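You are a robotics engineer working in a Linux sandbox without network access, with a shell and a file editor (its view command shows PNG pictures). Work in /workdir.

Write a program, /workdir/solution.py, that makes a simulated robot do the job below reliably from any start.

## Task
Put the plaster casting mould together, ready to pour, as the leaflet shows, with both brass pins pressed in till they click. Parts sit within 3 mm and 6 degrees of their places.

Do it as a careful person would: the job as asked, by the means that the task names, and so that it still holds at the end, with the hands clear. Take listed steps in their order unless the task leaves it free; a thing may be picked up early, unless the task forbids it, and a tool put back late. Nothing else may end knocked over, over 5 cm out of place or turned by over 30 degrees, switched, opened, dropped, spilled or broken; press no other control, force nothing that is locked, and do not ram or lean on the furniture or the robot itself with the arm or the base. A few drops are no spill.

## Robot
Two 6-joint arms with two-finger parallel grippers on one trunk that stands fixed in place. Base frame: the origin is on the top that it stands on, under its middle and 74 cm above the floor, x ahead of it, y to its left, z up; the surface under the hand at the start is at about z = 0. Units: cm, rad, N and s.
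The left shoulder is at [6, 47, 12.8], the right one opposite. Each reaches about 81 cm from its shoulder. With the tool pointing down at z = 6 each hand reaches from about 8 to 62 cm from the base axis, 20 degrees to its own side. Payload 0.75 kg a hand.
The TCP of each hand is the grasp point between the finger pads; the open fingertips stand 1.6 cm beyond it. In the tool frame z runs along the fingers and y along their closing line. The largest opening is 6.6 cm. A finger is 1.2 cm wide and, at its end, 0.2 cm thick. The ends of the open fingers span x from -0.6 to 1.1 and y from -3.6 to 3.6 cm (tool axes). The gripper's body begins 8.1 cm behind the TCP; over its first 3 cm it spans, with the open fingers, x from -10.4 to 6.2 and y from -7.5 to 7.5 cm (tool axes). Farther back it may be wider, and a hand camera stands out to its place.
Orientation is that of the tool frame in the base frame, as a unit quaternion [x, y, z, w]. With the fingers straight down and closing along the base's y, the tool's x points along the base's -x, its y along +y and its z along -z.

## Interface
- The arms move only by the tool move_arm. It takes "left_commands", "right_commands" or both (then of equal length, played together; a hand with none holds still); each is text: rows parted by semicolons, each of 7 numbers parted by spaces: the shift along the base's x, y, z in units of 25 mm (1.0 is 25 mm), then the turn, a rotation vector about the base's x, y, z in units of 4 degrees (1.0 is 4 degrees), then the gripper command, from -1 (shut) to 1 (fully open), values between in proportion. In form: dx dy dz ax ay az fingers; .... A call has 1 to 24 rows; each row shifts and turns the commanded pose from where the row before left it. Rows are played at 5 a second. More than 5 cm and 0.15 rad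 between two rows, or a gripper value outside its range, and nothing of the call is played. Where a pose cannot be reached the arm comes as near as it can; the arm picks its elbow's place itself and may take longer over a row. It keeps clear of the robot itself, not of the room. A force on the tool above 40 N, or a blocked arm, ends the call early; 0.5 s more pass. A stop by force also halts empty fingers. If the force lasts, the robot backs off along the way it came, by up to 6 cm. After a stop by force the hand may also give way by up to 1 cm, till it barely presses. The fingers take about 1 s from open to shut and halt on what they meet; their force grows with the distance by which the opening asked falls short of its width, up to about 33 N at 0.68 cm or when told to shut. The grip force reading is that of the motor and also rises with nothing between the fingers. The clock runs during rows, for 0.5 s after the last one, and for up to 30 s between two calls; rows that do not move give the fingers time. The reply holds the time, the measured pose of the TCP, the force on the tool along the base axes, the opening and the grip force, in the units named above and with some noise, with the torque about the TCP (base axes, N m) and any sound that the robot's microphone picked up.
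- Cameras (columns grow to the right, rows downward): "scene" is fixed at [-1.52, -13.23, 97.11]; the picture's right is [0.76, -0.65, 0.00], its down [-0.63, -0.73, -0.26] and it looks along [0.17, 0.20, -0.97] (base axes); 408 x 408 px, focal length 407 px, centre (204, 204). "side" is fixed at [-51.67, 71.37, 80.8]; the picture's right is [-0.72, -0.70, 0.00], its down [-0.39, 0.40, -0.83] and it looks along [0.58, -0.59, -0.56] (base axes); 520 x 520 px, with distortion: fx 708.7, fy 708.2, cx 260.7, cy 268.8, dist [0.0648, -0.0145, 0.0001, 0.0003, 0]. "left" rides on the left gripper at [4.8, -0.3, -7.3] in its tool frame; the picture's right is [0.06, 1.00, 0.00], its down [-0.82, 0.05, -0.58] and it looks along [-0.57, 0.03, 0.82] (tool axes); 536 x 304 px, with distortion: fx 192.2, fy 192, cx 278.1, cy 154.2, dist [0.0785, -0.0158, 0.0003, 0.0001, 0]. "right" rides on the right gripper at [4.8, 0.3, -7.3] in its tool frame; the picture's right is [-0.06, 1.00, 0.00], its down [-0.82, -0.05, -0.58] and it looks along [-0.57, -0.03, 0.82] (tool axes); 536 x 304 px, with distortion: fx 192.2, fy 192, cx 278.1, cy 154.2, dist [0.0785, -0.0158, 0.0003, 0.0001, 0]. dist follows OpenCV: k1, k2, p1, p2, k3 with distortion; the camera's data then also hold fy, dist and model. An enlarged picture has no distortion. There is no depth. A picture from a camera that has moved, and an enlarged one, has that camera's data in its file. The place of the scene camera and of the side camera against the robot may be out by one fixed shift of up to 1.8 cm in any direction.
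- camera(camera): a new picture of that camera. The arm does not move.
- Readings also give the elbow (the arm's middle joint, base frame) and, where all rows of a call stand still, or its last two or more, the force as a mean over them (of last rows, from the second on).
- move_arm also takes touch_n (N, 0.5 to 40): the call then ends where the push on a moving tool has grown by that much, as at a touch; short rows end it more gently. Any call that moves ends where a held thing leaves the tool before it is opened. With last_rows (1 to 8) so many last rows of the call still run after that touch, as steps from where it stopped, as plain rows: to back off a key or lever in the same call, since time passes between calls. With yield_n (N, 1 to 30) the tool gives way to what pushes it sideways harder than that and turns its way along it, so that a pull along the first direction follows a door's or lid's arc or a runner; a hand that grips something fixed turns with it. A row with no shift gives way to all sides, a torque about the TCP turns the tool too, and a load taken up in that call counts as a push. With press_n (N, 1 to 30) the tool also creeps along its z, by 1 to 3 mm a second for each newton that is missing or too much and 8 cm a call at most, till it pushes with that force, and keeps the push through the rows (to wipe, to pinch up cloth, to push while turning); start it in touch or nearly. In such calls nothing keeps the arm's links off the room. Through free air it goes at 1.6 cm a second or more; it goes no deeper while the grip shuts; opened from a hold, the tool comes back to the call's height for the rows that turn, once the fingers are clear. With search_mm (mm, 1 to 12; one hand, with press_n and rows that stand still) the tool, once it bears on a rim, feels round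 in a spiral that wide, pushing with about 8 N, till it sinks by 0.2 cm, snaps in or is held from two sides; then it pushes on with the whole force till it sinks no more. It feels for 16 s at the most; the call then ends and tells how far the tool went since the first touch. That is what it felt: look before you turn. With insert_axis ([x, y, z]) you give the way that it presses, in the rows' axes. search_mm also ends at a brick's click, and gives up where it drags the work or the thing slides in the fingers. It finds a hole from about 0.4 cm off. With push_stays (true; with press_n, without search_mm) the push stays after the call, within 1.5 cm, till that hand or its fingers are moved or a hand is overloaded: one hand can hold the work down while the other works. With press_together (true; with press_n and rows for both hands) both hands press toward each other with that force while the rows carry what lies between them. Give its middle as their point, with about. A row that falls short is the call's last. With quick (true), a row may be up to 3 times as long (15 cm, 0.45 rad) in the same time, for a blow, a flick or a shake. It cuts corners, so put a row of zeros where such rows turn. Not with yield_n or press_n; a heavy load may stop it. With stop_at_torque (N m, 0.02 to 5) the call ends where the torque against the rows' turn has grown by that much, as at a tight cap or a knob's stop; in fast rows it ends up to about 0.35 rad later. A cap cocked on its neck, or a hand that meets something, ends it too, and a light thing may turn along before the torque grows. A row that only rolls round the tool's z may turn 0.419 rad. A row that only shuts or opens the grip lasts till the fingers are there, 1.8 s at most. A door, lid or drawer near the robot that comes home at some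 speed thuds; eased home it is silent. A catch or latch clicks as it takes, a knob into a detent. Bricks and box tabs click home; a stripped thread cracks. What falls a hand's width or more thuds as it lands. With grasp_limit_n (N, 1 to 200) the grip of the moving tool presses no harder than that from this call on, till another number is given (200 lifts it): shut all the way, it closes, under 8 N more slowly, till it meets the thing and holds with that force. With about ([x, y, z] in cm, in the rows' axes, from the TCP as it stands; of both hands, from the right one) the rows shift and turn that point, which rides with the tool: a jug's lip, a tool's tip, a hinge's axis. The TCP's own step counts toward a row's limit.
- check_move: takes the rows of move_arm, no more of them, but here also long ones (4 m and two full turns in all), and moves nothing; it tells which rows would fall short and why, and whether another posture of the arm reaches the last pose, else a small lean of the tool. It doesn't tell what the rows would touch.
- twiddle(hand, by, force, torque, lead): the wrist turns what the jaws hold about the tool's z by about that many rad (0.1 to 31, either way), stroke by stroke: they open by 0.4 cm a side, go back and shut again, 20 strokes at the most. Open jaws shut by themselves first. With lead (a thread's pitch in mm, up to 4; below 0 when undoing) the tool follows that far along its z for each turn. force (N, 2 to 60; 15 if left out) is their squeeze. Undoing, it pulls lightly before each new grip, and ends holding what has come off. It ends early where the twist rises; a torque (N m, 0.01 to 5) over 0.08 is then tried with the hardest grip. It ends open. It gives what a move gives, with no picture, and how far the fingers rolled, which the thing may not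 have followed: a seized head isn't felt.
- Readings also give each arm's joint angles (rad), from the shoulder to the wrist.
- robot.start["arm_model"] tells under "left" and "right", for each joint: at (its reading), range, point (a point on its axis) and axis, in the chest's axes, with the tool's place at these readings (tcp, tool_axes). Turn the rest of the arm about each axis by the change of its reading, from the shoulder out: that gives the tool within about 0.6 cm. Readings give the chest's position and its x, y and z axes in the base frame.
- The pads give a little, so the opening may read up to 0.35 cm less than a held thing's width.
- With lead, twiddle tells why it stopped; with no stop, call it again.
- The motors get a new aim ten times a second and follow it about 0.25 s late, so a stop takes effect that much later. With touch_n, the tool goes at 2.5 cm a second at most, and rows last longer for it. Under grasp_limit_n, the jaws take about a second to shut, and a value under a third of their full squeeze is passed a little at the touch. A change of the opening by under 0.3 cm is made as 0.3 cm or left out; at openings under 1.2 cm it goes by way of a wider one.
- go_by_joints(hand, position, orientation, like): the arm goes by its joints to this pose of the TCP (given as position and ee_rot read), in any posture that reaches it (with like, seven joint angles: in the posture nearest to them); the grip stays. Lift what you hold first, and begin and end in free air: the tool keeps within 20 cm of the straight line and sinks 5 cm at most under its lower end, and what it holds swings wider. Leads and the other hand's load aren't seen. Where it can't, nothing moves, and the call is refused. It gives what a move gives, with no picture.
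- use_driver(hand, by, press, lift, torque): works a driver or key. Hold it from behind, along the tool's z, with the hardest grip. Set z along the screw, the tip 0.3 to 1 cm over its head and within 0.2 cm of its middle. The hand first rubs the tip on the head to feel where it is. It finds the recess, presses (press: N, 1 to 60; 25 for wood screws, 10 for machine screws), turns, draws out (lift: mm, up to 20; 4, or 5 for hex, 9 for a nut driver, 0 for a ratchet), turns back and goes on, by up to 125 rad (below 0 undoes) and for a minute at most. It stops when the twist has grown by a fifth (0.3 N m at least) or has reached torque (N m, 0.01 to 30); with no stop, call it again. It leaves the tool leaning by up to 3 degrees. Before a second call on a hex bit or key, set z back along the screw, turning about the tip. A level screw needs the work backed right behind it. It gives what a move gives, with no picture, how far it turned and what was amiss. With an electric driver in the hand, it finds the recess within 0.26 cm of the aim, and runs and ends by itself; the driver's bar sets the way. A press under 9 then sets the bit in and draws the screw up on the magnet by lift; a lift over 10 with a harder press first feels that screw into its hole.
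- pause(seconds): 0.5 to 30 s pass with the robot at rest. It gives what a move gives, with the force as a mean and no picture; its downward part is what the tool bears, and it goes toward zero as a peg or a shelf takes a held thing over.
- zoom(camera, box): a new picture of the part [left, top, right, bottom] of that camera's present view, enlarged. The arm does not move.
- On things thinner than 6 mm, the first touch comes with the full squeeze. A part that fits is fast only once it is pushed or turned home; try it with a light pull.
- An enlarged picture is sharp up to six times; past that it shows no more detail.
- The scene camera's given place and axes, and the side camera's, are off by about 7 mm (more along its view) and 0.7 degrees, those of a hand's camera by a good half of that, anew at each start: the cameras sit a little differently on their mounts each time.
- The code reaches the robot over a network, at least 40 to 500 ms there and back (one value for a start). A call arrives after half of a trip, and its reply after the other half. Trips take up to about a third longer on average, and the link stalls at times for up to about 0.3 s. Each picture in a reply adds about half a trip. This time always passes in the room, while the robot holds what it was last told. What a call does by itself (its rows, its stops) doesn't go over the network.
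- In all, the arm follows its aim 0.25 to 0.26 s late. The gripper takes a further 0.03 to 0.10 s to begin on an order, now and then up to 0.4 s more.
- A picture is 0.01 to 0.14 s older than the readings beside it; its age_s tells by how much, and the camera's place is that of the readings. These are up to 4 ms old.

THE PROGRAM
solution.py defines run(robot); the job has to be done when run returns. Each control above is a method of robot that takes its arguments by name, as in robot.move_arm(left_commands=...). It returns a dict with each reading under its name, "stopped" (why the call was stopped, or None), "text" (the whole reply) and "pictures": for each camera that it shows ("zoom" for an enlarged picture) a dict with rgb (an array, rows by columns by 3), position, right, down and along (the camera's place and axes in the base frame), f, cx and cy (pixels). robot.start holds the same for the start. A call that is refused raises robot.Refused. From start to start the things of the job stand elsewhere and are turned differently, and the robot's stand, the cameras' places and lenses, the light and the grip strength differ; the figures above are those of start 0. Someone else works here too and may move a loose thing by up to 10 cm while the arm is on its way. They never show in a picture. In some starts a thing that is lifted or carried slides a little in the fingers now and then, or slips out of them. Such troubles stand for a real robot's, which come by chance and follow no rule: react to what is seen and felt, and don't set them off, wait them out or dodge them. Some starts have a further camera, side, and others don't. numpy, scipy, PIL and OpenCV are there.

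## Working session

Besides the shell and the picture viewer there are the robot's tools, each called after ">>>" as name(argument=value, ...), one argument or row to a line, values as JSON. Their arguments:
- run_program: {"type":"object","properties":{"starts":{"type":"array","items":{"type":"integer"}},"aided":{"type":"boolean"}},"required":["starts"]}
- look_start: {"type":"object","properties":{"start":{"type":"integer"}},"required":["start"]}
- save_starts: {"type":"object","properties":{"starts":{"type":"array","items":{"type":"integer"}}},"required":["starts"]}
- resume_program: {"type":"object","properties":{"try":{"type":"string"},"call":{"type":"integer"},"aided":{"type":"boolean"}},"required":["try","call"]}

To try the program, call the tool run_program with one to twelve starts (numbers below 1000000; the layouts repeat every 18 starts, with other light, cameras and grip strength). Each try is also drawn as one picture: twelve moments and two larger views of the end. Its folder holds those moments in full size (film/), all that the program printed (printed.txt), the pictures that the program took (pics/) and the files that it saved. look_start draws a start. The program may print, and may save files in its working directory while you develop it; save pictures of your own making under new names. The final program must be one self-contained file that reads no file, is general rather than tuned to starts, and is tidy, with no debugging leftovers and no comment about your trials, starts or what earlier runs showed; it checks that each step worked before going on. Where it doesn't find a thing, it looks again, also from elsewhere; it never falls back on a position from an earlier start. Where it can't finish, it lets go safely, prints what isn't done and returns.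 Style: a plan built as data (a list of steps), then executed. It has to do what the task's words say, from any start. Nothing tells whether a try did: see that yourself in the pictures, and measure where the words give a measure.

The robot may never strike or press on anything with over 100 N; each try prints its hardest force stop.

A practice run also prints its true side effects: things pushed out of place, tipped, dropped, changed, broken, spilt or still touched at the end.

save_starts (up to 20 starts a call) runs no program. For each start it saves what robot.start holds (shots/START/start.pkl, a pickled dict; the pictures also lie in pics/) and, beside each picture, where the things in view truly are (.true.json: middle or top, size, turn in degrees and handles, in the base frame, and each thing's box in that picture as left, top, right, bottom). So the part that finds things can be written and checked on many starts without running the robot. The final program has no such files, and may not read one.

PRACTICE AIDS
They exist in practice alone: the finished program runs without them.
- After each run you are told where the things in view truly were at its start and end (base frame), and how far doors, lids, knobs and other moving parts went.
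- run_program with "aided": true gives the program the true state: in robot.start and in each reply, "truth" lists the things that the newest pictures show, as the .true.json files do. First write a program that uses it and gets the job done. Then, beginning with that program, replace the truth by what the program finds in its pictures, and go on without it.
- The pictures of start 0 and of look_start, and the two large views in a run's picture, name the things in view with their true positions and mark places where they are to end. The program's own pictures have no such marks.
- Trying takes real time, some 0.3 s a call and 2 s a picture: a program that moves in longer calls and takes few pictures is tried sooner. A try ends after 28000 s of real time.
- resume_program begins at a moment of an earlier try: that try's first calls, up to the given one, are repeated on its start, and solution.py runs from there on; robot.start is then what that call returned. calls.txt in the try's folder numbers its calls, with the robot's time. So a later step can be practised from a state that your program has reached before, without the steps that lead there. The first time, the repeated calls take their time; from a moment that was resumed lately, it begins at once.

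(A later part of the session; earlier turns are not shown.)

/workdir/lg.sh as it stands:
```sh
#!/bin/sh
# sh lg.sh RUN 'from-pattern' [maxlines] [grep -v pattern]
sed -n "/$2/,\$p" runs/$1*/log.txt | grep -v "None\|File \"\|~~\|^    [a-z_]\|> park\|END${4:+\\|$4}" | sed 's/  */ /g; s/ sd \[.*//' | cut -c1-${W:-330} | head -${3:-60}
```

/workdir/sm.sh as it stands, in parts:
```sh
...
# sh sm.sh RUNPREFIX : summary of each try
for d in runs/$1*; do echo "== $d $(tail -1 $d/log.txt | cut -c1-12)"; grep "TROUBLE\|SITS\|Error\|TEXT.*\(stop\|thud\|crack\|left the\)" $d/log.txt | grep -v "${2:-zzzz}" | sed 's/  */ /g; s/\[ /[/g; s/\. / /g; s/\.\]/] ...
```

```bash
cd /workdir && cat sh.py; grep -n "clamp" runs/019_start12/log.txt | head -12 | cut -c1-150;  sh lg.sh 019_start12 'pick T(clamp@.12.4' 16 'half\|pin\|foot' | cut -c1-150; grep -n "clamp" runs/019_start13/log.txt | head -6 | cut -c1-150; sh lg.sh 019_start13 'pick T(clamp@. 4.3' 26 'half\|pin\|foot' | cut -c1-150
```

```text
import sys,glob,cv2
from dev import sheet
d=glob.glob(f'/workdir/runs/{sys.argv[1]}*')[0]
ims=[]
for a in sys.argv[2:]:
    lo,hi=(a.split('-')+[a])[:2]
    for k in range(int(lo),int(hi)+1): ims+= [cv2.imread(f) for f in glob.glob(f'{d}/o{k:04d}_*')]
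sheet(ims,'/workdir/w/m0.png',min(4,len(ims)),400)
23:  12   12.2     identify clamp [13.6 35.8  0.8] 0.83
24:  12   12.2     o7 scene clamp True q0.82 seen1.00 d0 mm [ 0.4  0.5 -1.9] deg [0.3 0.3 0.3] sd [2.2 1.9 8.6]
25:  12   12.2     adopt clamp@[13.6 35.8  1.9] tilt 91
26:  12   12.2     identify clamp [30.5 21.4  0.8] 0.79
27:  12   12.2     o8 scene clamp True q0.79 seen1.00 d0 mm [ 1.3 -0.2 -2.4] deg [-0.1  0.   0.5] sd [3.7 0.7 8.5]
28:  12   12.2     adopt clamp@[30.6 21.4  2.2] tilt 1
53:  23   61.3     o21 left clamp True q0.87 seen1.00 d1 mm [-0.5 -0.  -0.5] deg [-0.1  0.2 -0.3] sd [0.5 0.6 0.7]
61:  27   72.2     o25 left clamp None q0.33 seen0.03 d0 mm [-0.  -0.1 -0.7] deg [-0.1  0.   0. ] sd [0.8 1.  1.3]
62:  27   72.2     o25 left clamp True q0.92 seen0.05 d1 mm [-0.1  0.3  0.9] deg [ 0.3 -0.  -0.2] sd [0.2 0.7 0.7]
76:  36   98.3     o34 right clamp True q0.82 seen0.95 d1 mm [ 0.3 -0.2 -0.5] deg [-0.   0.3  0.1] sd [0.3 0.7 0.8]
90:  44  117.8     o43 right clamp True q0.66 seen0.51 d2 mm [-0.8 -0.2  0. ] deg [-0.  -0.1 -1.5] sd [0.6 0.7 0.9]
228: 223  388.7     o100 scene clamp True q0.82 seen1.00 d0 mm [0.2 0.1 0. ] deg [0.1 0.2 0.4] sd [0.4 0.4 1.2]
 511 807.2 > pick T(clamp@[12.4 34.4 1.6] cost 6.6 left lean 45 w1.8 )
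 511 807.2 > travel left P([15.8 29.2 6.8] z[-0.39 0.59 -0.7 ] x[-0.38 0.59 0.71])
 513 818.2 jaws 6.60 -> 6.55
 514 818.2 o243 fingers 0.96 w6.55 [-0. 0.1 0.3] offsets [-13. 7. -5. 0. 51. 30.]
 514 818.2 o244 left clamp True q0.88 seen1.00 d6 mm [-1.2 -2. -1.1] deg [-0.2 0.1 -0.7]
 515 820.4 jaws 2.70 -> 2.65
 519 825.8 settle 4 calls miss mm [0.1 0.4 0.1] 0.1deg
 520 825.8 o245 left clamp True q0.87 seen1.00 d2 mm [-0.2 -0.2 -0.7] deg [-0. 0.2 -0.2]
 521 827.1 settle 1 calls miss mm [-0.5 0.6 -0.7] 0.4deg
 526 833.1 push 1.09 lim 4 -> 1.13 -1,1,-1.8|1,-0,2 -2,3,-3.6|0,-0,2 -2,5,-6.0|0,-0,2 -3,6,-7.5|1,-0,2 -3,7,-8.6|0,-0,2
 527 834.7 jaws 0.00 -> 1.7
 529 837.0 o246 left clamp True q0.87 seen1.00 d2 mm [ 0.6 -0.3 -0.6] deg [ 1. 0.7 -0.4]
 529 837.0 > put left G([17.39 7.5 5.75])
 529 837.0 > travel left P([19.1 7.5 15.3] z[-0.71 0.15 -0.69] x[ 0.68 -0.15 -0.72])
 532 845.3 o247 left clamp True q0.88 seen1.00 d1 mm [ 0. -0. 0.4] deg [0.1 0.3 0.4]
 532 845.3 o248 left clamp True q0.89 seen0.07 d1 mm [-0.2 0.2 -0. ] deg [-0.3 -0.2 -0. ]
23:  11   15.4     identify clamp [32.7 22.1  0.8] 0.81
24:  11   15.4     o7 scene clamp True q0.81 seen1.00 d0 mm [ 0.8  0.4 -1.9] deg [-0.1  0.4 -0.1] sd [3.6 1.6 8.4]
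25:  11   15.4     adopt clamp@[32.9 22.2  2.3] tilt 0
26:  11   15.4     identify clamp [ 6.2 11.3  0.8] 0.91
27:  11   15.4     o8 scene clamp True q0.94 seen1.00 d0 mm [ 0.   0.5 -1.4] deg [ 0.   0.  -0.1] sd [1.5 0.8 9.1]
28:  11   15.4     adopt clamp@[ 6.3 11.5  1.9] tilt 82
 502 761.4 > pick T(clamp@[ 4.3 12.1 1.7] cost 6.4 left lean 45 w1.8 stop P([14.2 25.8 1.2] z[0. 0. 1.] x[-0.87 0.5 0. ]))
 502 761.4 > travel left P([ 9.7 13.7 7.5] z[-0.67 -0.19 -0.71] x[ 0.68 0.22 -0.7 ])
 504 772.9 jaws 6.60 -> 6.53
 505 772.9 o195 fingers 0.84 w6.53 [-0. -0.1 0.1] offsets [ 2. 6. -6. -10. 22. 21.]
 505 772.9 o196 left clamp True q0.79 seen1.00 d4 mm [-6.3 -0.9 0.1] deg [ 0.4 -4.7 -0.8]
 505 772.9 o197 left clamp True q0.54 seen0.02 d0 mm [-0.1 0. -0.2] deg [-0. 0. 0.]
 506 775.2 jaws 2.70 -> 2.64
 508 778.4 settle 2 calls miss mm [-0.6 -0.2 -0.9] 0.3deg
 509 778.4 o198 left clamp True q0.78 seen1.00 d1 mm [-0.8 -0.7 -0.4] deg [-0.5 0.3 0.1]
 512 782.3 settle 3 calls miss mm [-0.6 0.5 -0.9] 0.2deg
 517 788.4 push 1.11 lim 4 -> 1.10 -2,-1,-2.2|1,-1,2 -3,-1,-4.2|0,-0,2 -5,-1,-5.4|0,0,2 -6,-2,-7.8|0,0,2 -7,-2,-8.6|0,1,2
 518 790.0 jaws 0.00 -> 1.72
 520 792.4 o199 left clamp True q0.78 seen0.98 d6 mm [ 1. -0.1 -0. ] deg [ 2.9 5. -3. ]
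 520 792.4 > set_down left 17 poses
 520 792.4 > travel left P([16. 24.4 9.2] z[-0.61 0.45 -0.66] x[-0.57 0.33 0.75])
 523 802.4 settle 1 calls miss mm [-1.4 -0.1 0.6] 0.5deg
 533 814.5 push 3.00 lim 4 -> 2.01 0,-0,-2.5|1,-1,1 -0,-0,-5.6|1,-1,1 -1,0,-8.4|1,-0,2 -0,0,-10.8|0,0,1 -0,-0,-13.9|0,-0,2 -0,0,-16.5|1,-1,1 -1,0,-19.
 534 816.1 jaws 2.70 -> 2.71
 536 820.2 > advance second clamp
 536 820.2 > pick T(clamp@[14. 25.8 3.2] cost 0.8 left lean 15 w3.1 )
 536 820.2 > travel left P([14.9 27.5 10.2] z[-0.13 -0.22 -0.97] x[-0.49 -0.83 0.26])
 538 827.6 jaws 6.60 -> 6.6
 539 827.6 o200 fingers 0.90 w6.60 [ 0. 0.1 -0. ] offsets [ 2. 5. -4. -9. 18. 25.]
 539 827.6 o201 left clamp True q0.81 seen1.00 d2 mm [-0.2 1.4 0.1] deg [-0.2 -0. -3.5]
 540 830.0 jaws 4.00 -> 3.99
 542 833.0 settle 2 calls miss mm [ 0.1 0.5 -1.7] 0.7deg
```

```bash
cd /workdir && python3 sh.py 019_start12 7 244-247 && cp w/m0.png w/m1.png && python3 sh.py 019_start13 8 196 199 201 && python3 -c "
import cv2,numpy as np
a=cv2.imread('w/m1.png');b=cv2.imread('w/m0.png');cv2.imwrite('w/m0.png',np.vstack([a[:a.shape[0]//2,:1600],np.pad(b,((0,0),(0,max(0,a.shape[1]-b.shape[1])),(0,0)))[:,:1600]]))"
```

```text
(no output)
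```

View /workdir/w/m0.png

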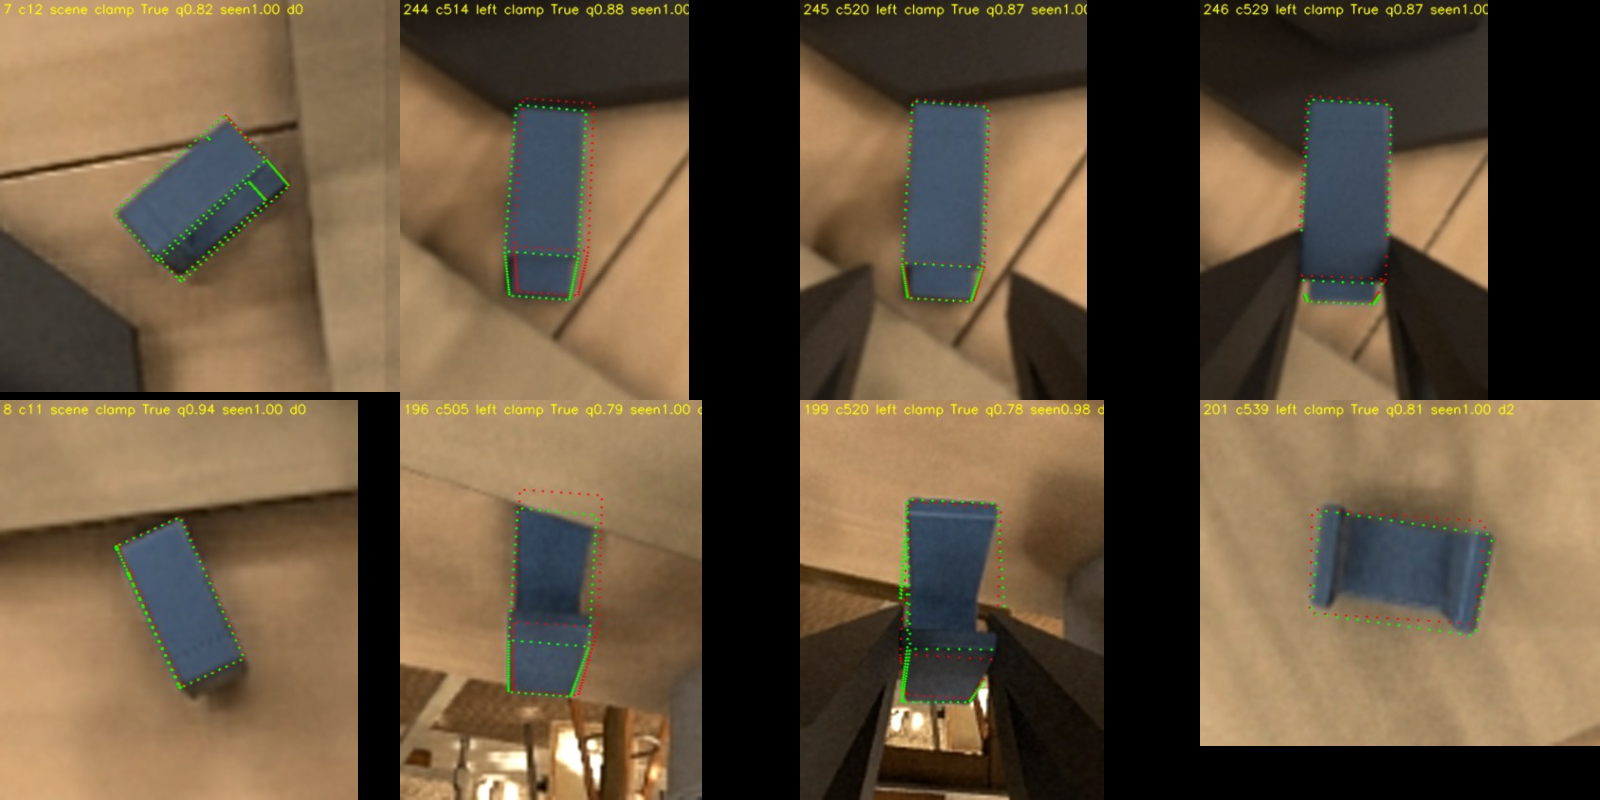

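```bash
cd /workdir && for s in 11 12 14 15 16; do echo == $s; grep -E "TROUBLE|> (pick|put|search|press|set_down|forget)|SITS|adopt pin" runs/019_start$s/log.txt | sed '/T(half.*[0-9] )/q' | sed 's/  */ /g; s/ footerr.*//; s/ stop P.*/ >/' | cut -c1-110 | uniq -f2; done
```

```text
== 11
 12 13.6 adopt pin@[ 9.1 -11.6 1.1] tilt 90
 12 13.6 adopt pin@[34.4 0. 1.7] tilt 91
 43 132.7 > pick T(pin@[33.3 -1.4 0.6] cost 10.9 left lean 90 w4.0 >
 71 191.7 > set_down left 10 poses
 89 226.1 > pick T(pin@[21.3 13.4 1.8] cost 1.9 left lean 47 w1.2 )
 109 261.6 > put left G([15.33 2.93 2.6 ])
 133 303.6 SITS first pin [-0.3 2. -8. ] 2.6deg TRUE [-1. 14. -0.] t89
 133 303.6 > press pin@[15.2 2.8 3.8]
 150 332.0 SITS first pin [-1.3 2.1 -7.9] 4.0deg TRUE [-1. 14. -0.] t90
 150 332.0 > press pin@[15.2 2.7 3.8]
 171 365.5 SITS first pin [-1.8 1.9 -6.1] 2.0deg TRUE [-1. 14. -0.] t90
 171 365.5 > press pin@[15.2 2.7 4. ]
 186 389.6 SITS first pin [-1.9 2.1 -6.4] 2.0deg TRUE [-1. 14. 0.] t90
 186 389.6 > press pin@[15.2 2.7 4. ]
 202 415.6 SITS first pin [-1.7 2. -6.6] 2.2deg TRUE [-2. 14. 0.] t90
 202 415.6 > pick T(pin@[15.2 2.7 3.9] cost 0.4 left lean 10 w1.2 )
 218 443.3 > put left G([15.4 2.85 2.6 ])
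 254 494.5 SITS first pin [-0.7 0.3 -0.3] 0.3deg TRUE [ 1. 13. -0.] t89
 254 494.5 > press pin@[15.4 2.8 4.6]
 271 523.3 SITS first pin [-0.1 1.1 -1.9] 0.1deg TRUE [ 1. 13. -0.] t89
 271 523.3 > press pin@[15.3 2.8 4.4]
 289 552.3 SITS first pin [-0.3 0.6 -7.4] 0.2deg TRUE [ 1. 13. -0.] t89
 289 552.3 > press pin@[15.3 2.8 3.9]
 305 578.4 SITS first pin [-0.1 0.7 -8. ] 0.3deg TRUE [ 1. 13. -0.] t89
 305 578.4 > press pin@[15.3 2.8 3.8]
 327 613.5 SITS first pin [ 0.8 0.3 -8.8] 0.3deg TRUE [ 1. 13. -0.] t89
 327 613.5 > pick T(pin@[15.4 2.9 3.7] cost 0.4 left lean 10 w1.2 )
 346 645.7 > put left G([15.4 2.85 2.6 ])
 373 684.4 SITS first pin [ 1.4 1.9 -9.3] 3.5deg TRUE [ 4. 17. -0.] t89
 373 684.4 > press pin@[15.2 3. 3.7]
 399 725.9 SITS first pin [ 1.6 2. -9.4] 4.9deg TRUE [ 4. 17. -0.] t89
 399 725.9 > press pin@[15.2 3. 3.7]
 414 750.3 SITS first pin [ 1.6 1.9 -9.3] 5.5deg TRUE [ 4. 17. 0.] t89
 414 750.3 > press pin@[15.2 3. 3.7]
 435 783.1 SITS first pin [ 1.6 2. -9.2] 6.0deg TRUE [ 4. 17. -0.] t90
 435 783.1 > press pin@[15.2 3. 3.7]
 453 811.8 SITS first pin [ 1.7 1.8 -9.2] 6.5deg TRUE [ 4. 17. -0.] t90
 453 811.8 > pick T(pin@[15.2 3. 3.7] cost 1.7 left lean 47 w1.2 )
 470 845.6 TROUBLE the fingers did not get the pin
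 480 855.8 > forget pin@[13.7 3.1 3.8]
 481 855.8 adopt pin@[13.8 1.4 4.5] tilt 90
 481 855.8 > pick T(pin@[13.8 1.4 4.6] cost 1.8 left lean 47 w1.2 )
 503 902.1 > put left G([15.37 2.89 2.6 ])
 551 976.8 SITS first pin [ 0.7 -0.1 5.1] 0.2deg TRUE [0. 0. 6.] t180
 551 976.8 > press pin@[15.4 3. 5.1]
 573 1014.2 SITS first pin [ 1.3 -0.3 0.6] 0.4deg TRUE [ 0. 0. -0.] t178
 573 1014.2 > pick T(pin@[ 7.2 -12.3 1.8] cost 12.8 right lean 61 w1.2 >
 594 1058.8 > set_down right 7 poses
 614 1096.6 > pick T(pin@[ 26.3 -31.6 1.8] cost 1.9 right lean 47 w1.2 )
 635 1130.6 > put right G([15.32 -7.82 2.6 ])
 691 1216.4 SITS second pin [-0.4 0.7 4.7] 0.3deg TRUE [0. 0. 5.] t179
 691 1216.4 > press pin@[15.2 -7.8 5.1]
 717 1259.4 SITS second pin [-0.3 0.4 0.1] 0.1deg TRUE [0. 0. 0.] t180
 717 1259.4 > pick T(half@[18.1 27.6 6.3] cost 2.3 left lean 30 w5.2 )
== 12
 12 12.2 adopt pin@[ 4.6 -11. 0.7] tilt 89
 13 12.2 adopt pin@[ 28.5 -13.8 1.2] tilt 90
 44 117.8 > pick T(pin@[ 27. -14.9 1.8] cost 12.4 right lean 80 w1.2 >
 64 148.1 > set_down right 3 poses
 83 176.5 > pick T(pin@[ 21.4 -10.5 1.8] cost 2.8 right lean 61 w1.2 )
 106 207.7 > put right G([11.07 3.6 2.61])
 167 279.6 SITS first pin [ 0.2 -0.2 10.4] 0.4deg TRUE [ 0. -0. 10.] t1
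 167 279.6 > press pin@[11.1 3.6 5.7]
 198 329.6 SITS first pin [-0. -0.4 0.2] 0.4deg TRUE [-1. -1. -0.] t1
 198 329.6 > pick T(pin@[ 3.3 -12.5 0.6] cost 16.3 right lean 90 w4.0 >
 213 376.9 TROUBLE the fingers did not get the pin
 223 388.7 > pick T(pin@[ 3.4 -12.5 0.6] cost 19.6 right lean 90 w4.0 >
 242 437.1 > set_down right 16 poses
 261 469.3 > pick T(pin@[ 22.3 -26.4 1.8] cost 2.1 right lean 47 w1.2 )
 281 499.0 > put right G([21.57 1.31 2.6 ])
 333 563.9 SITS second pin [-0.1 -0. 5.6] 0.2deg TRUE [-0. 0. 7.] t1
 333 563.9 > press pin@[21.6 1.3 5.2]
 350 589.3 SITS second pin [-0.3 1. 0.2] 0.2deg TRUE [-0. 0. 0.] t2
 350 589.3 > pick T(half@[ 13.8 -25.6 6.3] cost 0.3 right lean 20 w5.2 )
== 14
 15 13.5 adopt pin@[39.8 -4.7 1. ] tilt 91
 16 13.5 adopt pin@[37.3 -8. 0.9] tilt 89
 46 127.3 > pick T(pin@[41.2 -3.7 1.8] cost 8.5 right lean 90 w4.0 >
 64 166.9 > set_down right 2 poses
 78 195.6 > pick T(pin@[ 51.2 -36. 1.8] cost 1.8 right lean 47 w1.2 )
 96 227.9 > put right G([55.76 -2.56 2.61])
 230 425.2 SITS first pin [0.5 0.6 5.5] 0.5deg TRUE [1. 1. 6.] t178
 230 425.2 > press pin@[55.7 -2.5 5.2]
 252 465.0 SITS first pin [-0.1 0.6 0.1] 0.1deg TRUE [1. 0. 0.] t179
 252 465.0 > pick T(pin@[38.9 -7. 1.6] cost 11.2 right lean 60 w1.2 )
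 268 500.7 TROUBLE the fingers did not get the pin
 281 510.1 > pick T(pin@[39. -6.9 1.7] cost 14.3 right lean 60 w1.2 )
 302 554.6 TROUBLE the fingers did not get the pin
 315 564.1 > forget half@[ 53. -26.2 6.3]
 315 564.1 > pick T(pin@[39. -6.9 1.7] cost 15.4 right lean 90 w1.2 >
 336 627.5 > set_down right 31 poses
 352 657.5 > pick T(pin@[ 55.4 -23.8 1.8] cost 1.9 right lean 47 w1.2 )
 378 702.8 > put right G([ 55.61 -13.39 2.6 ])
 476 847.3 SITS second pin [-0.1 0.5 5.3] 0.3deg TRUE [ 1. -0. 6.] t1
 476 847.3 > press pin@[ 55.5 -13.4 5.1]
 502 890.4 SITS second pin [-0.6 0.8 0.3] 0.3deg TRUE [0. 1. 0.] t2
 502 890.4 > pick T(half@[ 50.8 -33.3 6.3] cost 0.6 right lean 50 w5.2 )
== 15
 12 8.2 adopt pin@[50.3 0.1 0.8] tilt 91
 14 8.2 adopt pin@[ 45.2 -13.2 1.5] tilt 90
 46 131.7 > pick T(pin@[ 45.5 -11.6 1.8] cost 11.3 right lean 70 w1.2 )
 64 157.5 > put right G([55.45 -3.4 2.58])
 97 202.3 SITS first pin [-0.2 1.3 5.2] 1.3deg TRUE [0. 1. 5.] t177
 97 202.3 > press pin@[55.3 -3.5 5.1]
 120 238.2 SITS first pin [-0.6 0.4 0.1] 0.4deg TRUE [0. 1. 0.] t178
 120 238.2 > pick T(funnel@[44.5 6.9 3.6] cost 21.4 left lean 30 w5.45 >
 139 301.3 > set_down left 1 poses
 158 331.6 > pick T(pin@[50.9 1.5 1.8] cost 14.8 left lean 90 w4.0 >
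 175 373.2 > set_down left 1 poses
 190 399.3 > pick T(pin@[44. 8.6 1.8] cost 7.9 right lean 47 w1.2 )
 197 417.4 > forget pin@[44.6 8.3 1.7]
 197 417.4 TROUBLE the pin is not where it was thought to be
 207 428.4 adopt pin@[44.5 8.1 1.1] tilt 89
 207 428.4 > pick T(pin@[44.8 8.1 1.8] cost 11.8 right lean 47 w1.2 )
 210 440.1 > pick T(pin@[45. 8.1 1.3] cost 18.1 left lean 70 w1.2 >
 216 474.6 > pick T(pin@[44.8 7.7 1.3] cost 20.3 left lean 70 w1.2 >
 239 521.7 > set_down left 2 poses
 258 554.8 > pick T(pin@[44.2 8.5 1.8] cost 7.9 right lean 47 w1.2 )
 268 586.9 > pick T(pin@[44.2 8.3 1.4] cost 15.1 left lean 90 w4.0 >
 290 640.0 > set_down left 2 poses
 304 661.7 > pick T(pin@[44. 8.7 1.8] cost 8.3 right lean 47 w1.2 )
 327 702.4 > put right G([ 54.9 -14.17 2.6 ])
 364 747.6 SITS second pin [-0.3 -1. 5. ] 0.2deg TRUE [-0. -1. 6.] t178
 364 747.6 > press pin@[ 55. -14.2 5.1]
 384 775.2 SITS second pin [0.2 0.4 0.2] 0.1deg TRUE [-0. 0. -0.] t179
 384 775.2 > pick T(half@[ 59.8 -41.2 6.3] cost 5.6 right lean 30 w5.2 >
 402 805.9 > set_down right 7 poses
 418 837.0 > pick T(half@[ 43.9 -33.2 6.3] cost 0.3 right lean 50 w5.2 )
== 16
 15 14.0 adopt pin@[ 22.1 -25.7 0.9] tilt 91
 15 14.0 adopt pin@[ 21.3 -16.2 1. ] tilt 88
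 45 121.4 > pick T(pin@[ 21.7 -24.6 1.8] cost 2.1 right lean 61 w1.2 )
 61 147.4 TROUBLE the right arm was stopped: stopped in row 6 (right hand): the held thing left the tool; the 
 61 147.4 > forget pin@[ 21.8 -24.4 5.4]
 73 153.8 adopt pin@[ 22.5 -24.5 0.9] tilt 91
 73 153.8 > pick T(pin@[ 22.1 -24.4 1.8] cost 3.2 right lean 61 w1.2 )
 93 189.1 > put right G([15.73 2.97 2.61])
 172 291.3 SITS first pin [0.1 0.8 5.1] 0.9deg TRUE [-0. -0. 5.] t1
 172 291.3 > press pin@[15.6 3. 5.1]
 200 341.0 SITS first pin [ 0.1 0.3 -0.2] 0.3deg TRUE [-0. -0. 0.] t1
 200 341.0 > pick T(pin@[ 20.8 -15.2 1.7] cost 2.7 right lean 61 w1.2 )
 204 355.9 > pick T(pin@[ 20.7 -15.1 1.8] cost 4.5 right lean 61 w1.2 )
 206 358.1 > pick T(pin@[ 20.5 -15.1 1.5] cost 8.7 right lean 61 w1.2 )
 208 361.8 > pick T(pin@[ 20.5 -15.2 1.4] cost 11.7 right lean 90 w4.0 >
 210 369.6 TROUBLE no way was found to bring the second pin
 223 382.5 > pick T(pin@[ 20.5 -15.1 1.8] cost 5.1 right lean 61 w1.2 )
 240 412.7 > put right G([15.74 -7.81 2.58])
 266 448.2 SITS second pin [-0.6 0.1 5.9] 1.0deg TRUE [-1. -0. 5.] t178
 266 448.2 > press pin@[15.7 -7.9 5.2]
 285 478.5 SITS second pin [0.6 0.2 0.2] 0.1deg TRUE [ 0. -0. 0.] t179
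 285 478.5 > pick T(half@[ 8.8 26.3 6.3] cost 4.4 left lean 40 w5.2 )
```

```bash
cd /workdir && wc -l src/*.py && cat src/10_* src/20_*
```

```text
   203 src/10_geometry.py
   159 src/20_parts.py
   386 src/30_vision.py
   311 src/40_arm.py
   408 src/50_world.py
   266 src/60_planner.py
   346 src/70_skills.py
   154 src/80_main.py
  2233 total
import itertools
from contextlib import contextmanager
from dataclasses import dataclass, field

import cv2
import numpy as np
from scipy.sparse.csgraph import dijkstra
from scipy.spatial import ConvexHull
from scipy.spatial.transform import Rotation

cv2.setNumThreads(1)


# ------------------------------------------------------------------ frames

X, Y, Z = np.eye(3)
DEG = np.pi / 180


def unit(v):
    v = np.asarray(v, float)
    return v / np.maximum(np.linalg.norm(v, axis=-1, keepdims=True), 1e-12)


def frame(rot=None, at=(0, 0, 0)):
    """A 4 x 4 pose from a rotation matrix and a position."""
    pose = np.eye(4)
    if rot is not None:
        pose[:3, :3] = rot
    pose[:3, 3] = at
    return pose


def shift(*v):
    return frame(at=np.ravel(v))


def turn(rotvec, about=(0, 0, 0)):
    """The rigid motion that turns by a rotation vector about a point."""
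    rot = cv2.Rodrigues(np.array(rotvec, float))[0]
    return frame(rot, np.asarray(about) - rot @ about)


def inverse(pose):
    rot = np.swapaxes(pose[..., :3, :3], -1, -2)
    out = np.array(pose)
    out[..., :3, :3] = rot
    out[..., :3, 3] = -(rot @ pose[..., :3, 3:])[..., 0]
    return out


def moved(pose, points):
    """Points carried by one pose, or by each of a stack of poses."""
    points = np.asarray(points, float)
    if pose.ndim == 2:
        return points @ pose[:3, :3].T + pose[:3, 3]
    return points @ np.swapaxes(pose[..., :3, :3], -1, -2) + pose[..., None, :3, 3]


def rotvec_of(pose):
    return Rotation.from_matrix(pose[..., :3, :3]).as_rotvec()


def angle_between(a, b):
    return np.arccos(np.clip(np.sum(unit(a) * unit(b), -1), -1, 1))


def swing(a, b):
    """The smallest rotation vector that takes direction a to direction b."""
    axis = np.cross(a, b)
    if np.linalg.norm(axis) < 1e-9:
        axis = np.cross(a, X if abs(unit(a)[0]) < 0.9 else Y)
    return unit(axis) * angle_between(a, b)


def gap(a, b):
    """Distance and angle between two poses."""
    return np.linalg.norm(a[:3, 3] - b[:3, 3]), np.linalg.norm(rotvec_of(inverse(a) @ b))


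def blend(a, b, share):
    pose = turn(share * rotvec_of(b @ inverse(a)), a[:3, 3]) @ a
    pose[:3, 3] += share * (b[:3, 3] - a[:3, 3])
    return pose


def grid(*axes):
    return np.stack(np.meshgrid(*axes, indexing="ij"), -1).reshape(-1, len(axes))


# ------------------------------------------------------------------ shapes

def box(x, y, z):
    return grid(x, y, z).astype(float)


def prism(outline, z):
    return np.array([(*p, h) for p in outline for h in z], float)


def ring(radius, z, centre=(0, 0), sides=32, arc=(0, 2 * np.pi)):
    a = np.linspace(*arc, sides + 1)
    return np.c_[centre[0] + radius * np.cos(a), centre[1] + radius * np.sin(a), np.full(sides + 1, z)]


def lathe(profile, **how):
    return np.vstack([ring(radius, z, **how) for radius, z in profile])


def along_line(a, b, step):
    n = max(1, round(np.linalg.norm(b - a) / step))
    return a + np.outer((np.arange(n) + 0.5) / n, b - a)


class Shape:
    """A union of convex solids, with sample points on the edges that a camera can see.

    `lines` are further edges (rims of holes), each a polyline with the normal of the face
    that it lies in; `hollow` tells which edge points of the solids are cut away; lines that lie
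    deep inside show through the `mouth`, a level circle given by its radius and height.
    """

    def __init__(self, solids, lines=(), hollow=None, mouth=None, step=0.3):
        hulls = [ConvexHull(np.unique(np.round(s, 6), axis=0)) for s in solids]
        self.solids = [h.points[h.vertices] for h in hulls]
        self.planes = [h.equations[np.unique(np.round(h.equations, 4) + 0.0, axis=0, return_index=True)[1]]
                       for h in hulls]
        self.corners = np.vstack(self.solids)
        self.centre = (self.corners.min(0) + self.corners.max(0)) / 2
        self.radius = np.linalg.norm(self.corners - self.centre, axis=1).max()
        rows = np.vstack([self._edge_samples(hull, k, step) for k, hull in enumerate(hulls)])
        if hollow:
            rows = rows[~hollow(rows[:, :3])]
        for line, normal in lines:
            for a, b in zip(line[:-1], line[1:]):
                rows = np.vstack([rows, self._samples(a, b, normal, normal, True, step)])
        self.points, self.tangents, self.left, self.right = np.split(rows[:, :12], 4, axis=1)
        self.sharp, self.lengths = rows[:, 12] > 0, rows[:, 13]
        self.mouth, self.sunk = mouth, self.distance(self.points) < -0.2
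        dice = np.random.default_rng(0)
        shares = np.array([h.volume for h in hulls]) / sum(h.volume for h in hulls)
        self.inner = np.vstack([dice.dirichlet(np.full(len(s), 3 / len(s)), int(60 * share) + 1) @ s
                                for s, share in zip(self.solids, shares)])
        cloud = dice.uniform(self.corners.min(0) - 1, self.corners.max(0) + 1, (4000, 3))
        self.outer = cloud[np.abs(self.distance(cloud) - 0.5) < 0.2][:200]

    @staticmethod
    def _samples(a, b, left, right, sharp, step):
        points = along_line(a, b, step)
        rest = np.r_[unit(b - a), left, right, sharp, np.linalg.norm(b - a) / len(points)]
        return np.c_[points, np.tile(rest, (len(points), 1))]

    def _edge_samples(self, hull, index, step):
        rows = []
        for i, j in ((i, j) for i, near in enumerate(hull.neighbors) for j in near if j > i):
            left, right = hull.equations[[i, j], :3]
            if left @ right < 0.9999:
                a, b = hull.points[np.intersect1d(hull.simplices[i], hull.simplices[j])]
                rows.append(self._samples(a, b, left, right, left @ right < 0.93, step))
        rows = np.vstack(rows)
        others = self.planes[:index] + self.planes[index + 1:]
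        if not others:
            return rows
        points, left, right = rows[:, :3], rows[:, 6:9].copy(), rows[:, 9:12].copy()
        faces = []
        for own, other in ((left, right), (right, left)):
            outward = unit(other - own * np.sum(own * other, 1, keepdims=True)) * 0.03
            bare = self.distance(points - outward + 0.003 * own, others) > 0
            crease = self.distance(points + outward + 0.003 * own, others) < 0
            flush = self.distance(points + outward - 0.003 * own, others) < 0
            faces.append((bare, bare & (crease | ~flush)))
        (bare_left, edge_left), (bare_right, edge_right) = faces
        rows[~bare_left, 6:9], rows[~bare_right, 9:12] = right[~bare_left], left[~bare_right]
        return rows[edge_left | edge_right]

    def distance(self, points, planes=None):
        """Signed distance to the surface (a lower bound outside), in the shape's own frame."""
        return np.min([(p[:, :3] @ points.T + p[:, 3:]).max(0) for p in planes or self.planes], axis=0)

    def hides(self, eye, points, slack=0.05, grow=0.0):
        """Which points lie behind the shape for an eye, both in the shape's own frame."""
        rays = points - eye
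        end = 1 - slack / np.linalg.norm(rays, axis=1)
        hidden = np.zeros(len(points), bool)
        for planes in self.planes:
            rate = planes[:, :3] @ rays.T
            with np.errstate(divide="ignore", invalid="ignore"):
                t = (grow - 0.004 - planes[:, :3] @ eye - planes[:, 3])[:, None] / rate
            enter = np.where(rate < 0, t, 0).max(0)
            hidden |= (enter < np.where(rate >= 0, t, np.inf).min(0)) & (enter < end)
        return hidden

    def visible(self, eye):
        """Indices of the edge samples that an eye sees."""
        rays = eye - self.points
        left, right = np.sum(self.left * rays, 1) > 0, np.sum(self.right * rays, 1) > 0
        index = np.flatnonzero(np.where(self.sharp, left | right, left != right))
        if len(self.planes) > 1:
            index = index[~self.hides(eye, self.points[index])]
        if self.mouth and eye[2] > self.mouth[1]:
            crossings = self.points + rays * (self.mouth[1] - self.points[:, 2:]) / rays[:, 2:]
            index = np.r_[index, np.flatnonzero(self.sunk & (np.hypot(*crossings.T[:2]) < self.mouth[0]))]
        return index


# ------------------------------------------------------------------ the gripper

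TIP = np.array([0.33, 0.0, 1.6])
WIDEST = 6.6
BLADE = np.vstack([box((-0.17, 0.83), (0, 0.1), (1.6,)), box((-1.84, 1.91), (0.43, 2.19), (-3.5,))])
KNUCKLE = np.vstack([BLADE[4:], box((-2.9, 3.0), (0.5, 2.65), (-4.5, -5.6)), box((-2.2, 2.2), (0.5, 2.6), (-7,))])
SIDES = (1, -1)
FINGERS = [Shape([BLADE * (1, side, 1), KNUCKLE * (1, side, 1)]) for side in SIDES]
BLADES = [Shape([BLADE * (1, side, 1)], step=0.2,
                hollow=lambda p: (p[:, 2] < -2.6) | ((p[:, 0] > 0.9) & (np.abs(p[:, 1]) < 0.4))) for side in SIDES]
PALM = Shape([box((-2.4, 2.4), (-7.5, 7.5), (-9.8, -7)), box((-3.5, 2.5), (-3.3, 3.3), (-23, -9.8)),
              box((-11.7, -3.5), (-2.6, 2.6), (-13.8, -9.2)), box((2.4, 6.3), (-1.3, 1.3), (-9, -7))], step=3)
LINK = Shape([box((-3, 3), (-3.8, 3.8), (-3, 32))], step=3)


def finger_points():
    """Points over the skin of one finger, at an opening of zero."""
    rows = []
    for k, share in enumerate(np.linspace(0, 1, 13)):
        low_in, low_out, high_in, high_out = BLADE[:4] + share * (BLADE[4:] - BLADE[:4])
        rows += [low_in, low_out, high_in, high_out] + [(low_out + high_out) / 2, (low_in + high_in) / 2] * (k % 3 == 0)
    return np.vstack([rows, grid((-2.9, 0, 3.0), (0.5, 2.65), (-4.5, -5.6))])


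FINGER_POINTS = finger_points()
TIP_LEEWAY = np.tile(np.clip(0.2 * (FINGER_POINTS[:, 2:] - 0.6), 0, 0.2) * Z, (2, 1))
PALM_BALLS = np.array([(x, y, -8.4, 1.6) for x in (-1.1, 1.1) for y in (-6.2, -3.1, 0, 3.1, 6.2)] + [
    (5.1, 0, -8, 1.4), (-9.2, -0.8, -11.4, 2.6), (-9.2, 0.8, -11.4, 2.6), (-5.3, 0, -12, 2.4),
    (0, 0, -12, 3.2), (0, 0, -16, 3.4), (0, 0, -20, 4.2)])


# ------------------------------------------------------------------ the things of the job

@dataclass
class Grasp:
    """The tool's pose in the part's frame, the width between the pads, and how much worse than the best it is."""
    pose: np.ndarray
    width: float
    cost: float

    @property
    def opening(self):
        return min(self.width + (1.2 if self.width > 4 else 0.9), WIDEST)


@dataclass(eq=False)
class Kind:
    name: str
    shape: Shape
    detail: float               # pixels to the centimetre that a search needs
    rests: list                 # the ways it lies: its own direction that points down, and the headings that differ
    tint: tuple = None          # ranges of log(red / green) and log(green² / red / blue), against the foot's white
    tinted: Shape = None        # what has that tint, if not all of it
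    twins: tuple = (np.eye(4),)
    is_round: bool = False
    grasps: list = field(default_factory=list)
    feel_down: float = 0.0      # how much deeper than a grasp says the fingertips feel for the table
    steady: int = 1             # how many of the ways it lies are fit for setting it down

    def __post_init__(self):
        self.tinted, self.tint_weight = self.tinted or self.shape, 1.0 if self.tint else 0.0

    @property
    def tilt(self):
        """How far from level it may be found: only the parts to be picked up lie about anyhow."""
        return 0.1 if self.grasps else 0.012


def pinches(spot, closing, width, leans, depth, cost=0.0, ahead=-Z):
    """Grasps that shut on a spot, the fingers pointing along `ahead` turned about the closing line."""
    grasps = []
    for lean, side in itertools.product(leans, SIDES):
        along = turn(closing * lean * DEG)[:3, :3] @ ahead
        rot = np.c_[np.cross(side * closing, along), side * closing, along]
        beyond = depth(lean * DEG) if callable(depth) else depth
        grasps.append(Grasp(frame(rot, spot + beyond * along - rot @ TIP), width, cost + min(abs(lean) / 90, 1) ** 2))
    return grasps


def pin_depth(lean):
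    """How far the fingertips can pass the axis of a lying pin and stay clear of the table."""
    return (0.48 - 0.5 * np.cos(lean)) / max(np.sin(lean), 0.2) if lean > 0.3 else 0.2


def half_shape():
    cavity = np.array([(1.8, 0), (2.5, 1.6), (2.6, 3.0), (2.0, 4.8), (1.1, 6.2), (1.1, 10.2)])
    arc = dict(sides=16, arc=(-np.pi / 2, np.pi / 2))
    body = prism([(0, -4), (2.6, -4), (4, -2.6), (4, 2.6), (2.6, 4), (0, 4)], (0, 6.2))
    neck = box((0, 2.6), (-2.6, 2.6), (6.2, 9.55))
    spigot = lathe([(1.7, 9.55), (1.7, 10.2)], **arc)
    lug = box((4, 7), (-1.6, 1.6), (0, 1.6))
    flange = np.vstack([box((0, 1.1), (4, 6.15), (0, 4.6)), box((0, 0.9), (4, 6.15), (5,))])
    lines = [(np.insert(cavity * (side, 1), 0, 0, axis=1), -X) for side in SIDES]
    lines += [(ring(1.1, 10.2, **arc), Z), (ring(0.7, 1.6, (PIN_SPACING, 0), sides=16), Z)]
    return Shape([body, neck, spigot, lug, flange, flange * (1, -1, 1)], lines, step=0.35,
                 hollow=lambda p: np.hypot(p[:, 0], p[:, 1]) < np.interp(p[:, 2], *cavity.T[::-1]) - 0.01)


PIN_SPACING, FOOT_TOP, BOARD_TOP = 5.4, 2.8, 1.2
HALF_TURN = turn(Z * np.pi)
ALL_ROUND, HALF_ROUND, NO_HEADING = 2 * np.pi, np.pi, 0.0
HOLDERS = [box((-9, 1), (7.9, 11.1), (BOARD_TOP, 2.6)), box((6.3, 10.7), (6.3, 10.7), (BOARD_TOP, 3.8))]

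FOOT = Kind("foot", Shape([box((-7.8, 7.8), (-6.6, 6.6), (0, FOOT_TOP))],
                          [(ring(0.64, FOOT_TOP, (side * PIN_SPACING, 0), sides=16), Z) for side in SIDES]
                          + [(ring(1.72, FOOT_TOP), Z)], step=0.4),
            3.0, [(-Z, HALF_ROUND)])

BOARD = Kind("board", Shape([box((-34, 34), (-13, 13), (0, BOARD_TOP)), *HOLDERS],
                            [(ring(0.66, 2.6, (x, 9.5), sides=12), Z) for x in (-7, -1)]
                            + [(ring(1.08, 3.8, (8.5, 8.5), sides=12), Z)], step=0.8),
             2.0, [(-Z, ALL_ROUND)], tint=((0.24, 0.55), (0.0, 0.25)), tinted=Shape(HOLDERS, step=5))

LEAFLET = Kind("leaflet", Shape([[(x, y, z) for x in (-20.8, 20.8)
                                  for y, z in ((-9.65, 0.45), (-9.35, 0.25), (5.4, 26.25), (5.7, 26.05))]], step=1.2),
               1.2, [(-Z, ALL_ROUND)], tint=((-0.03, 0.04), (-0.06, 0.05)))

PIN = Kind("pin", Shape([lathe([(0.45, 0), (0.6, 0.15), (0.6, 3.85), (0.45, 4)], sides=24)], step=0.15),
           8.0, [(X, HALF_ROUND), (-Z, NO_HEADING)], tint=((0.05, 0.55), (0.36, 1.2)),
           twins=(np.eye(4), turn(Y * np.pi, 2 * Z)), is_round=True, feel_down=0.25,
           grasps=pinches(2.9 * Z, Y, 1.2, (0, 10, 47, 54, 61, 70), pin_depth)
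           + pinches(2.9 * Z, Y, 1.2, (20, 30, 39, 80), pin_depth, 2.0)
           + pinches(2 * Z, Y, 1.2, (60, 90), pin_depth, 1.0)
           + pinches(2 * Z, Z, 4.0, (0,), 0.15, 1.0, ahead=-X))

HALF = Kind("half", half_shape(), 4.0,
            [(-Z, ALL_ROUND), (-X, ALL_ROUND), ((0.87, 0, 0.48), ALL_ROUND), ((0.6, 0.78, 0.15), ALL_ROUND),
             ((0.6, -0.78, 0.15), ALL_ROUND)],
            grasps=pinches(np.array([1.6, 0, 7.8]), Y, 5.2, range(-80, 81, 10), 0.7)
            + [grasp for side in SIDES for grasp in pinches(np.array([1.3, side * 1.85, 8.2]), X, 2.6,
                                                            side * np.array([0, -20, -40, -60, -90]), 0.6, 5.5)])

CLAMP = Kind("clamp", Shape([box((-1.55, 1.55), (-0.9, 0.9), (3.25, 4))]
                            + [box((side * 1.55, side * 1.2), (-0.9, 0.9), (0, 3.25)) for side in SIDES], step=0.2),
             7.0, [(-Z, HALF_ROUND), (X, ALL_ROUND), (Y, ALL_ROUND), (Z, HALF_ROUND)],
             tint=((-0.55, -0.12), (-0.35, 0.05)), twins=(np.eye(4), HALF_TURN), steady=3,
             grasps=pinches(3.1 * Z, X, 3.1, (0, 15, 23, 30, 45, 60, 75, 90, -23, -45), 0.4)
             + pinches(np.array([0, 0.25, 3.4]), X, 3.1, (0, 19, 22, 25, 28, 32), 0.15, 0.7)
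             + pinches(3.6 * Z, Y, 1.8, (0, 15, 30), 0.6, 0.5)
             + pinches(2 * Z, X, 3.1, (105, 120, 135, 150, 180), 0.4)
             + pinches(np.array([1.1, 0, 3.5]), Y, 1.8, range(45, 151, 15), 0.35, 0.5)
             + pinches(np.array([1.2, 0, 2]), Z, 4.0, range(-135, 136, 15), 0.45, 2.0, ahead=-X))

COLLAR = Kind("collar", Shape([lathe([(2.7, 0), (2.7, 3.2)])], [(ring(1.1, 3.2), Z)]),
              5.0, [(-Z, NO_HEADING), (X, HALF_ROUND)], is_round=True,
              grasps=pinches(1.7 * Z, Y, 5.4, (0, 15, 30, 45, 60), 0.7))

FUNNEL = Kind("funnel", Shape([lathe([(0.9, 0), (0.9, 1.8)], sides=24), lathe([(1.4, 1.8), (2.72, 3.4), (2.75, 4.75)])],
                              [(ring(0.8, 2.2), Z)], mouth=(2.5, 4.75), step=0.2),
              5.0, [(-Z, NO_HEADING), ((0.88, 0, -0.47), ALL_ROUND), (X, ALL_ROUND), (Z, NO_HEADING)],
              tint=((0.55, 3.0), (-3.0, -0.25)), is_round=True, steady=2,
              grasps=pinches(4.0 * Z, Y, 5.45, (0, 15, 30, 45, 60), 0.6)
              + pinches(4.0 * Z, Y, 5.45, (75, 90, 120, 135), 0.5, 2.0))

SEATS = {PIN: [(-7, 9.5, 1.4, 0.9), (-1, 9.5, 1.4, 0.9)], FUNNEL: [(8.5, 8.5, 1.8, 1.3)]}
PARTS = (FUNNEL, HALF, COLLAR, CLAMP, PIN)
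WANTED = {FOOT: 1, BOARD: 1, LEAFLET: 1, FUNNEL: 1, HALF: 2, COLLAR: 1, CLAMP: 2, PIN: 2}
```

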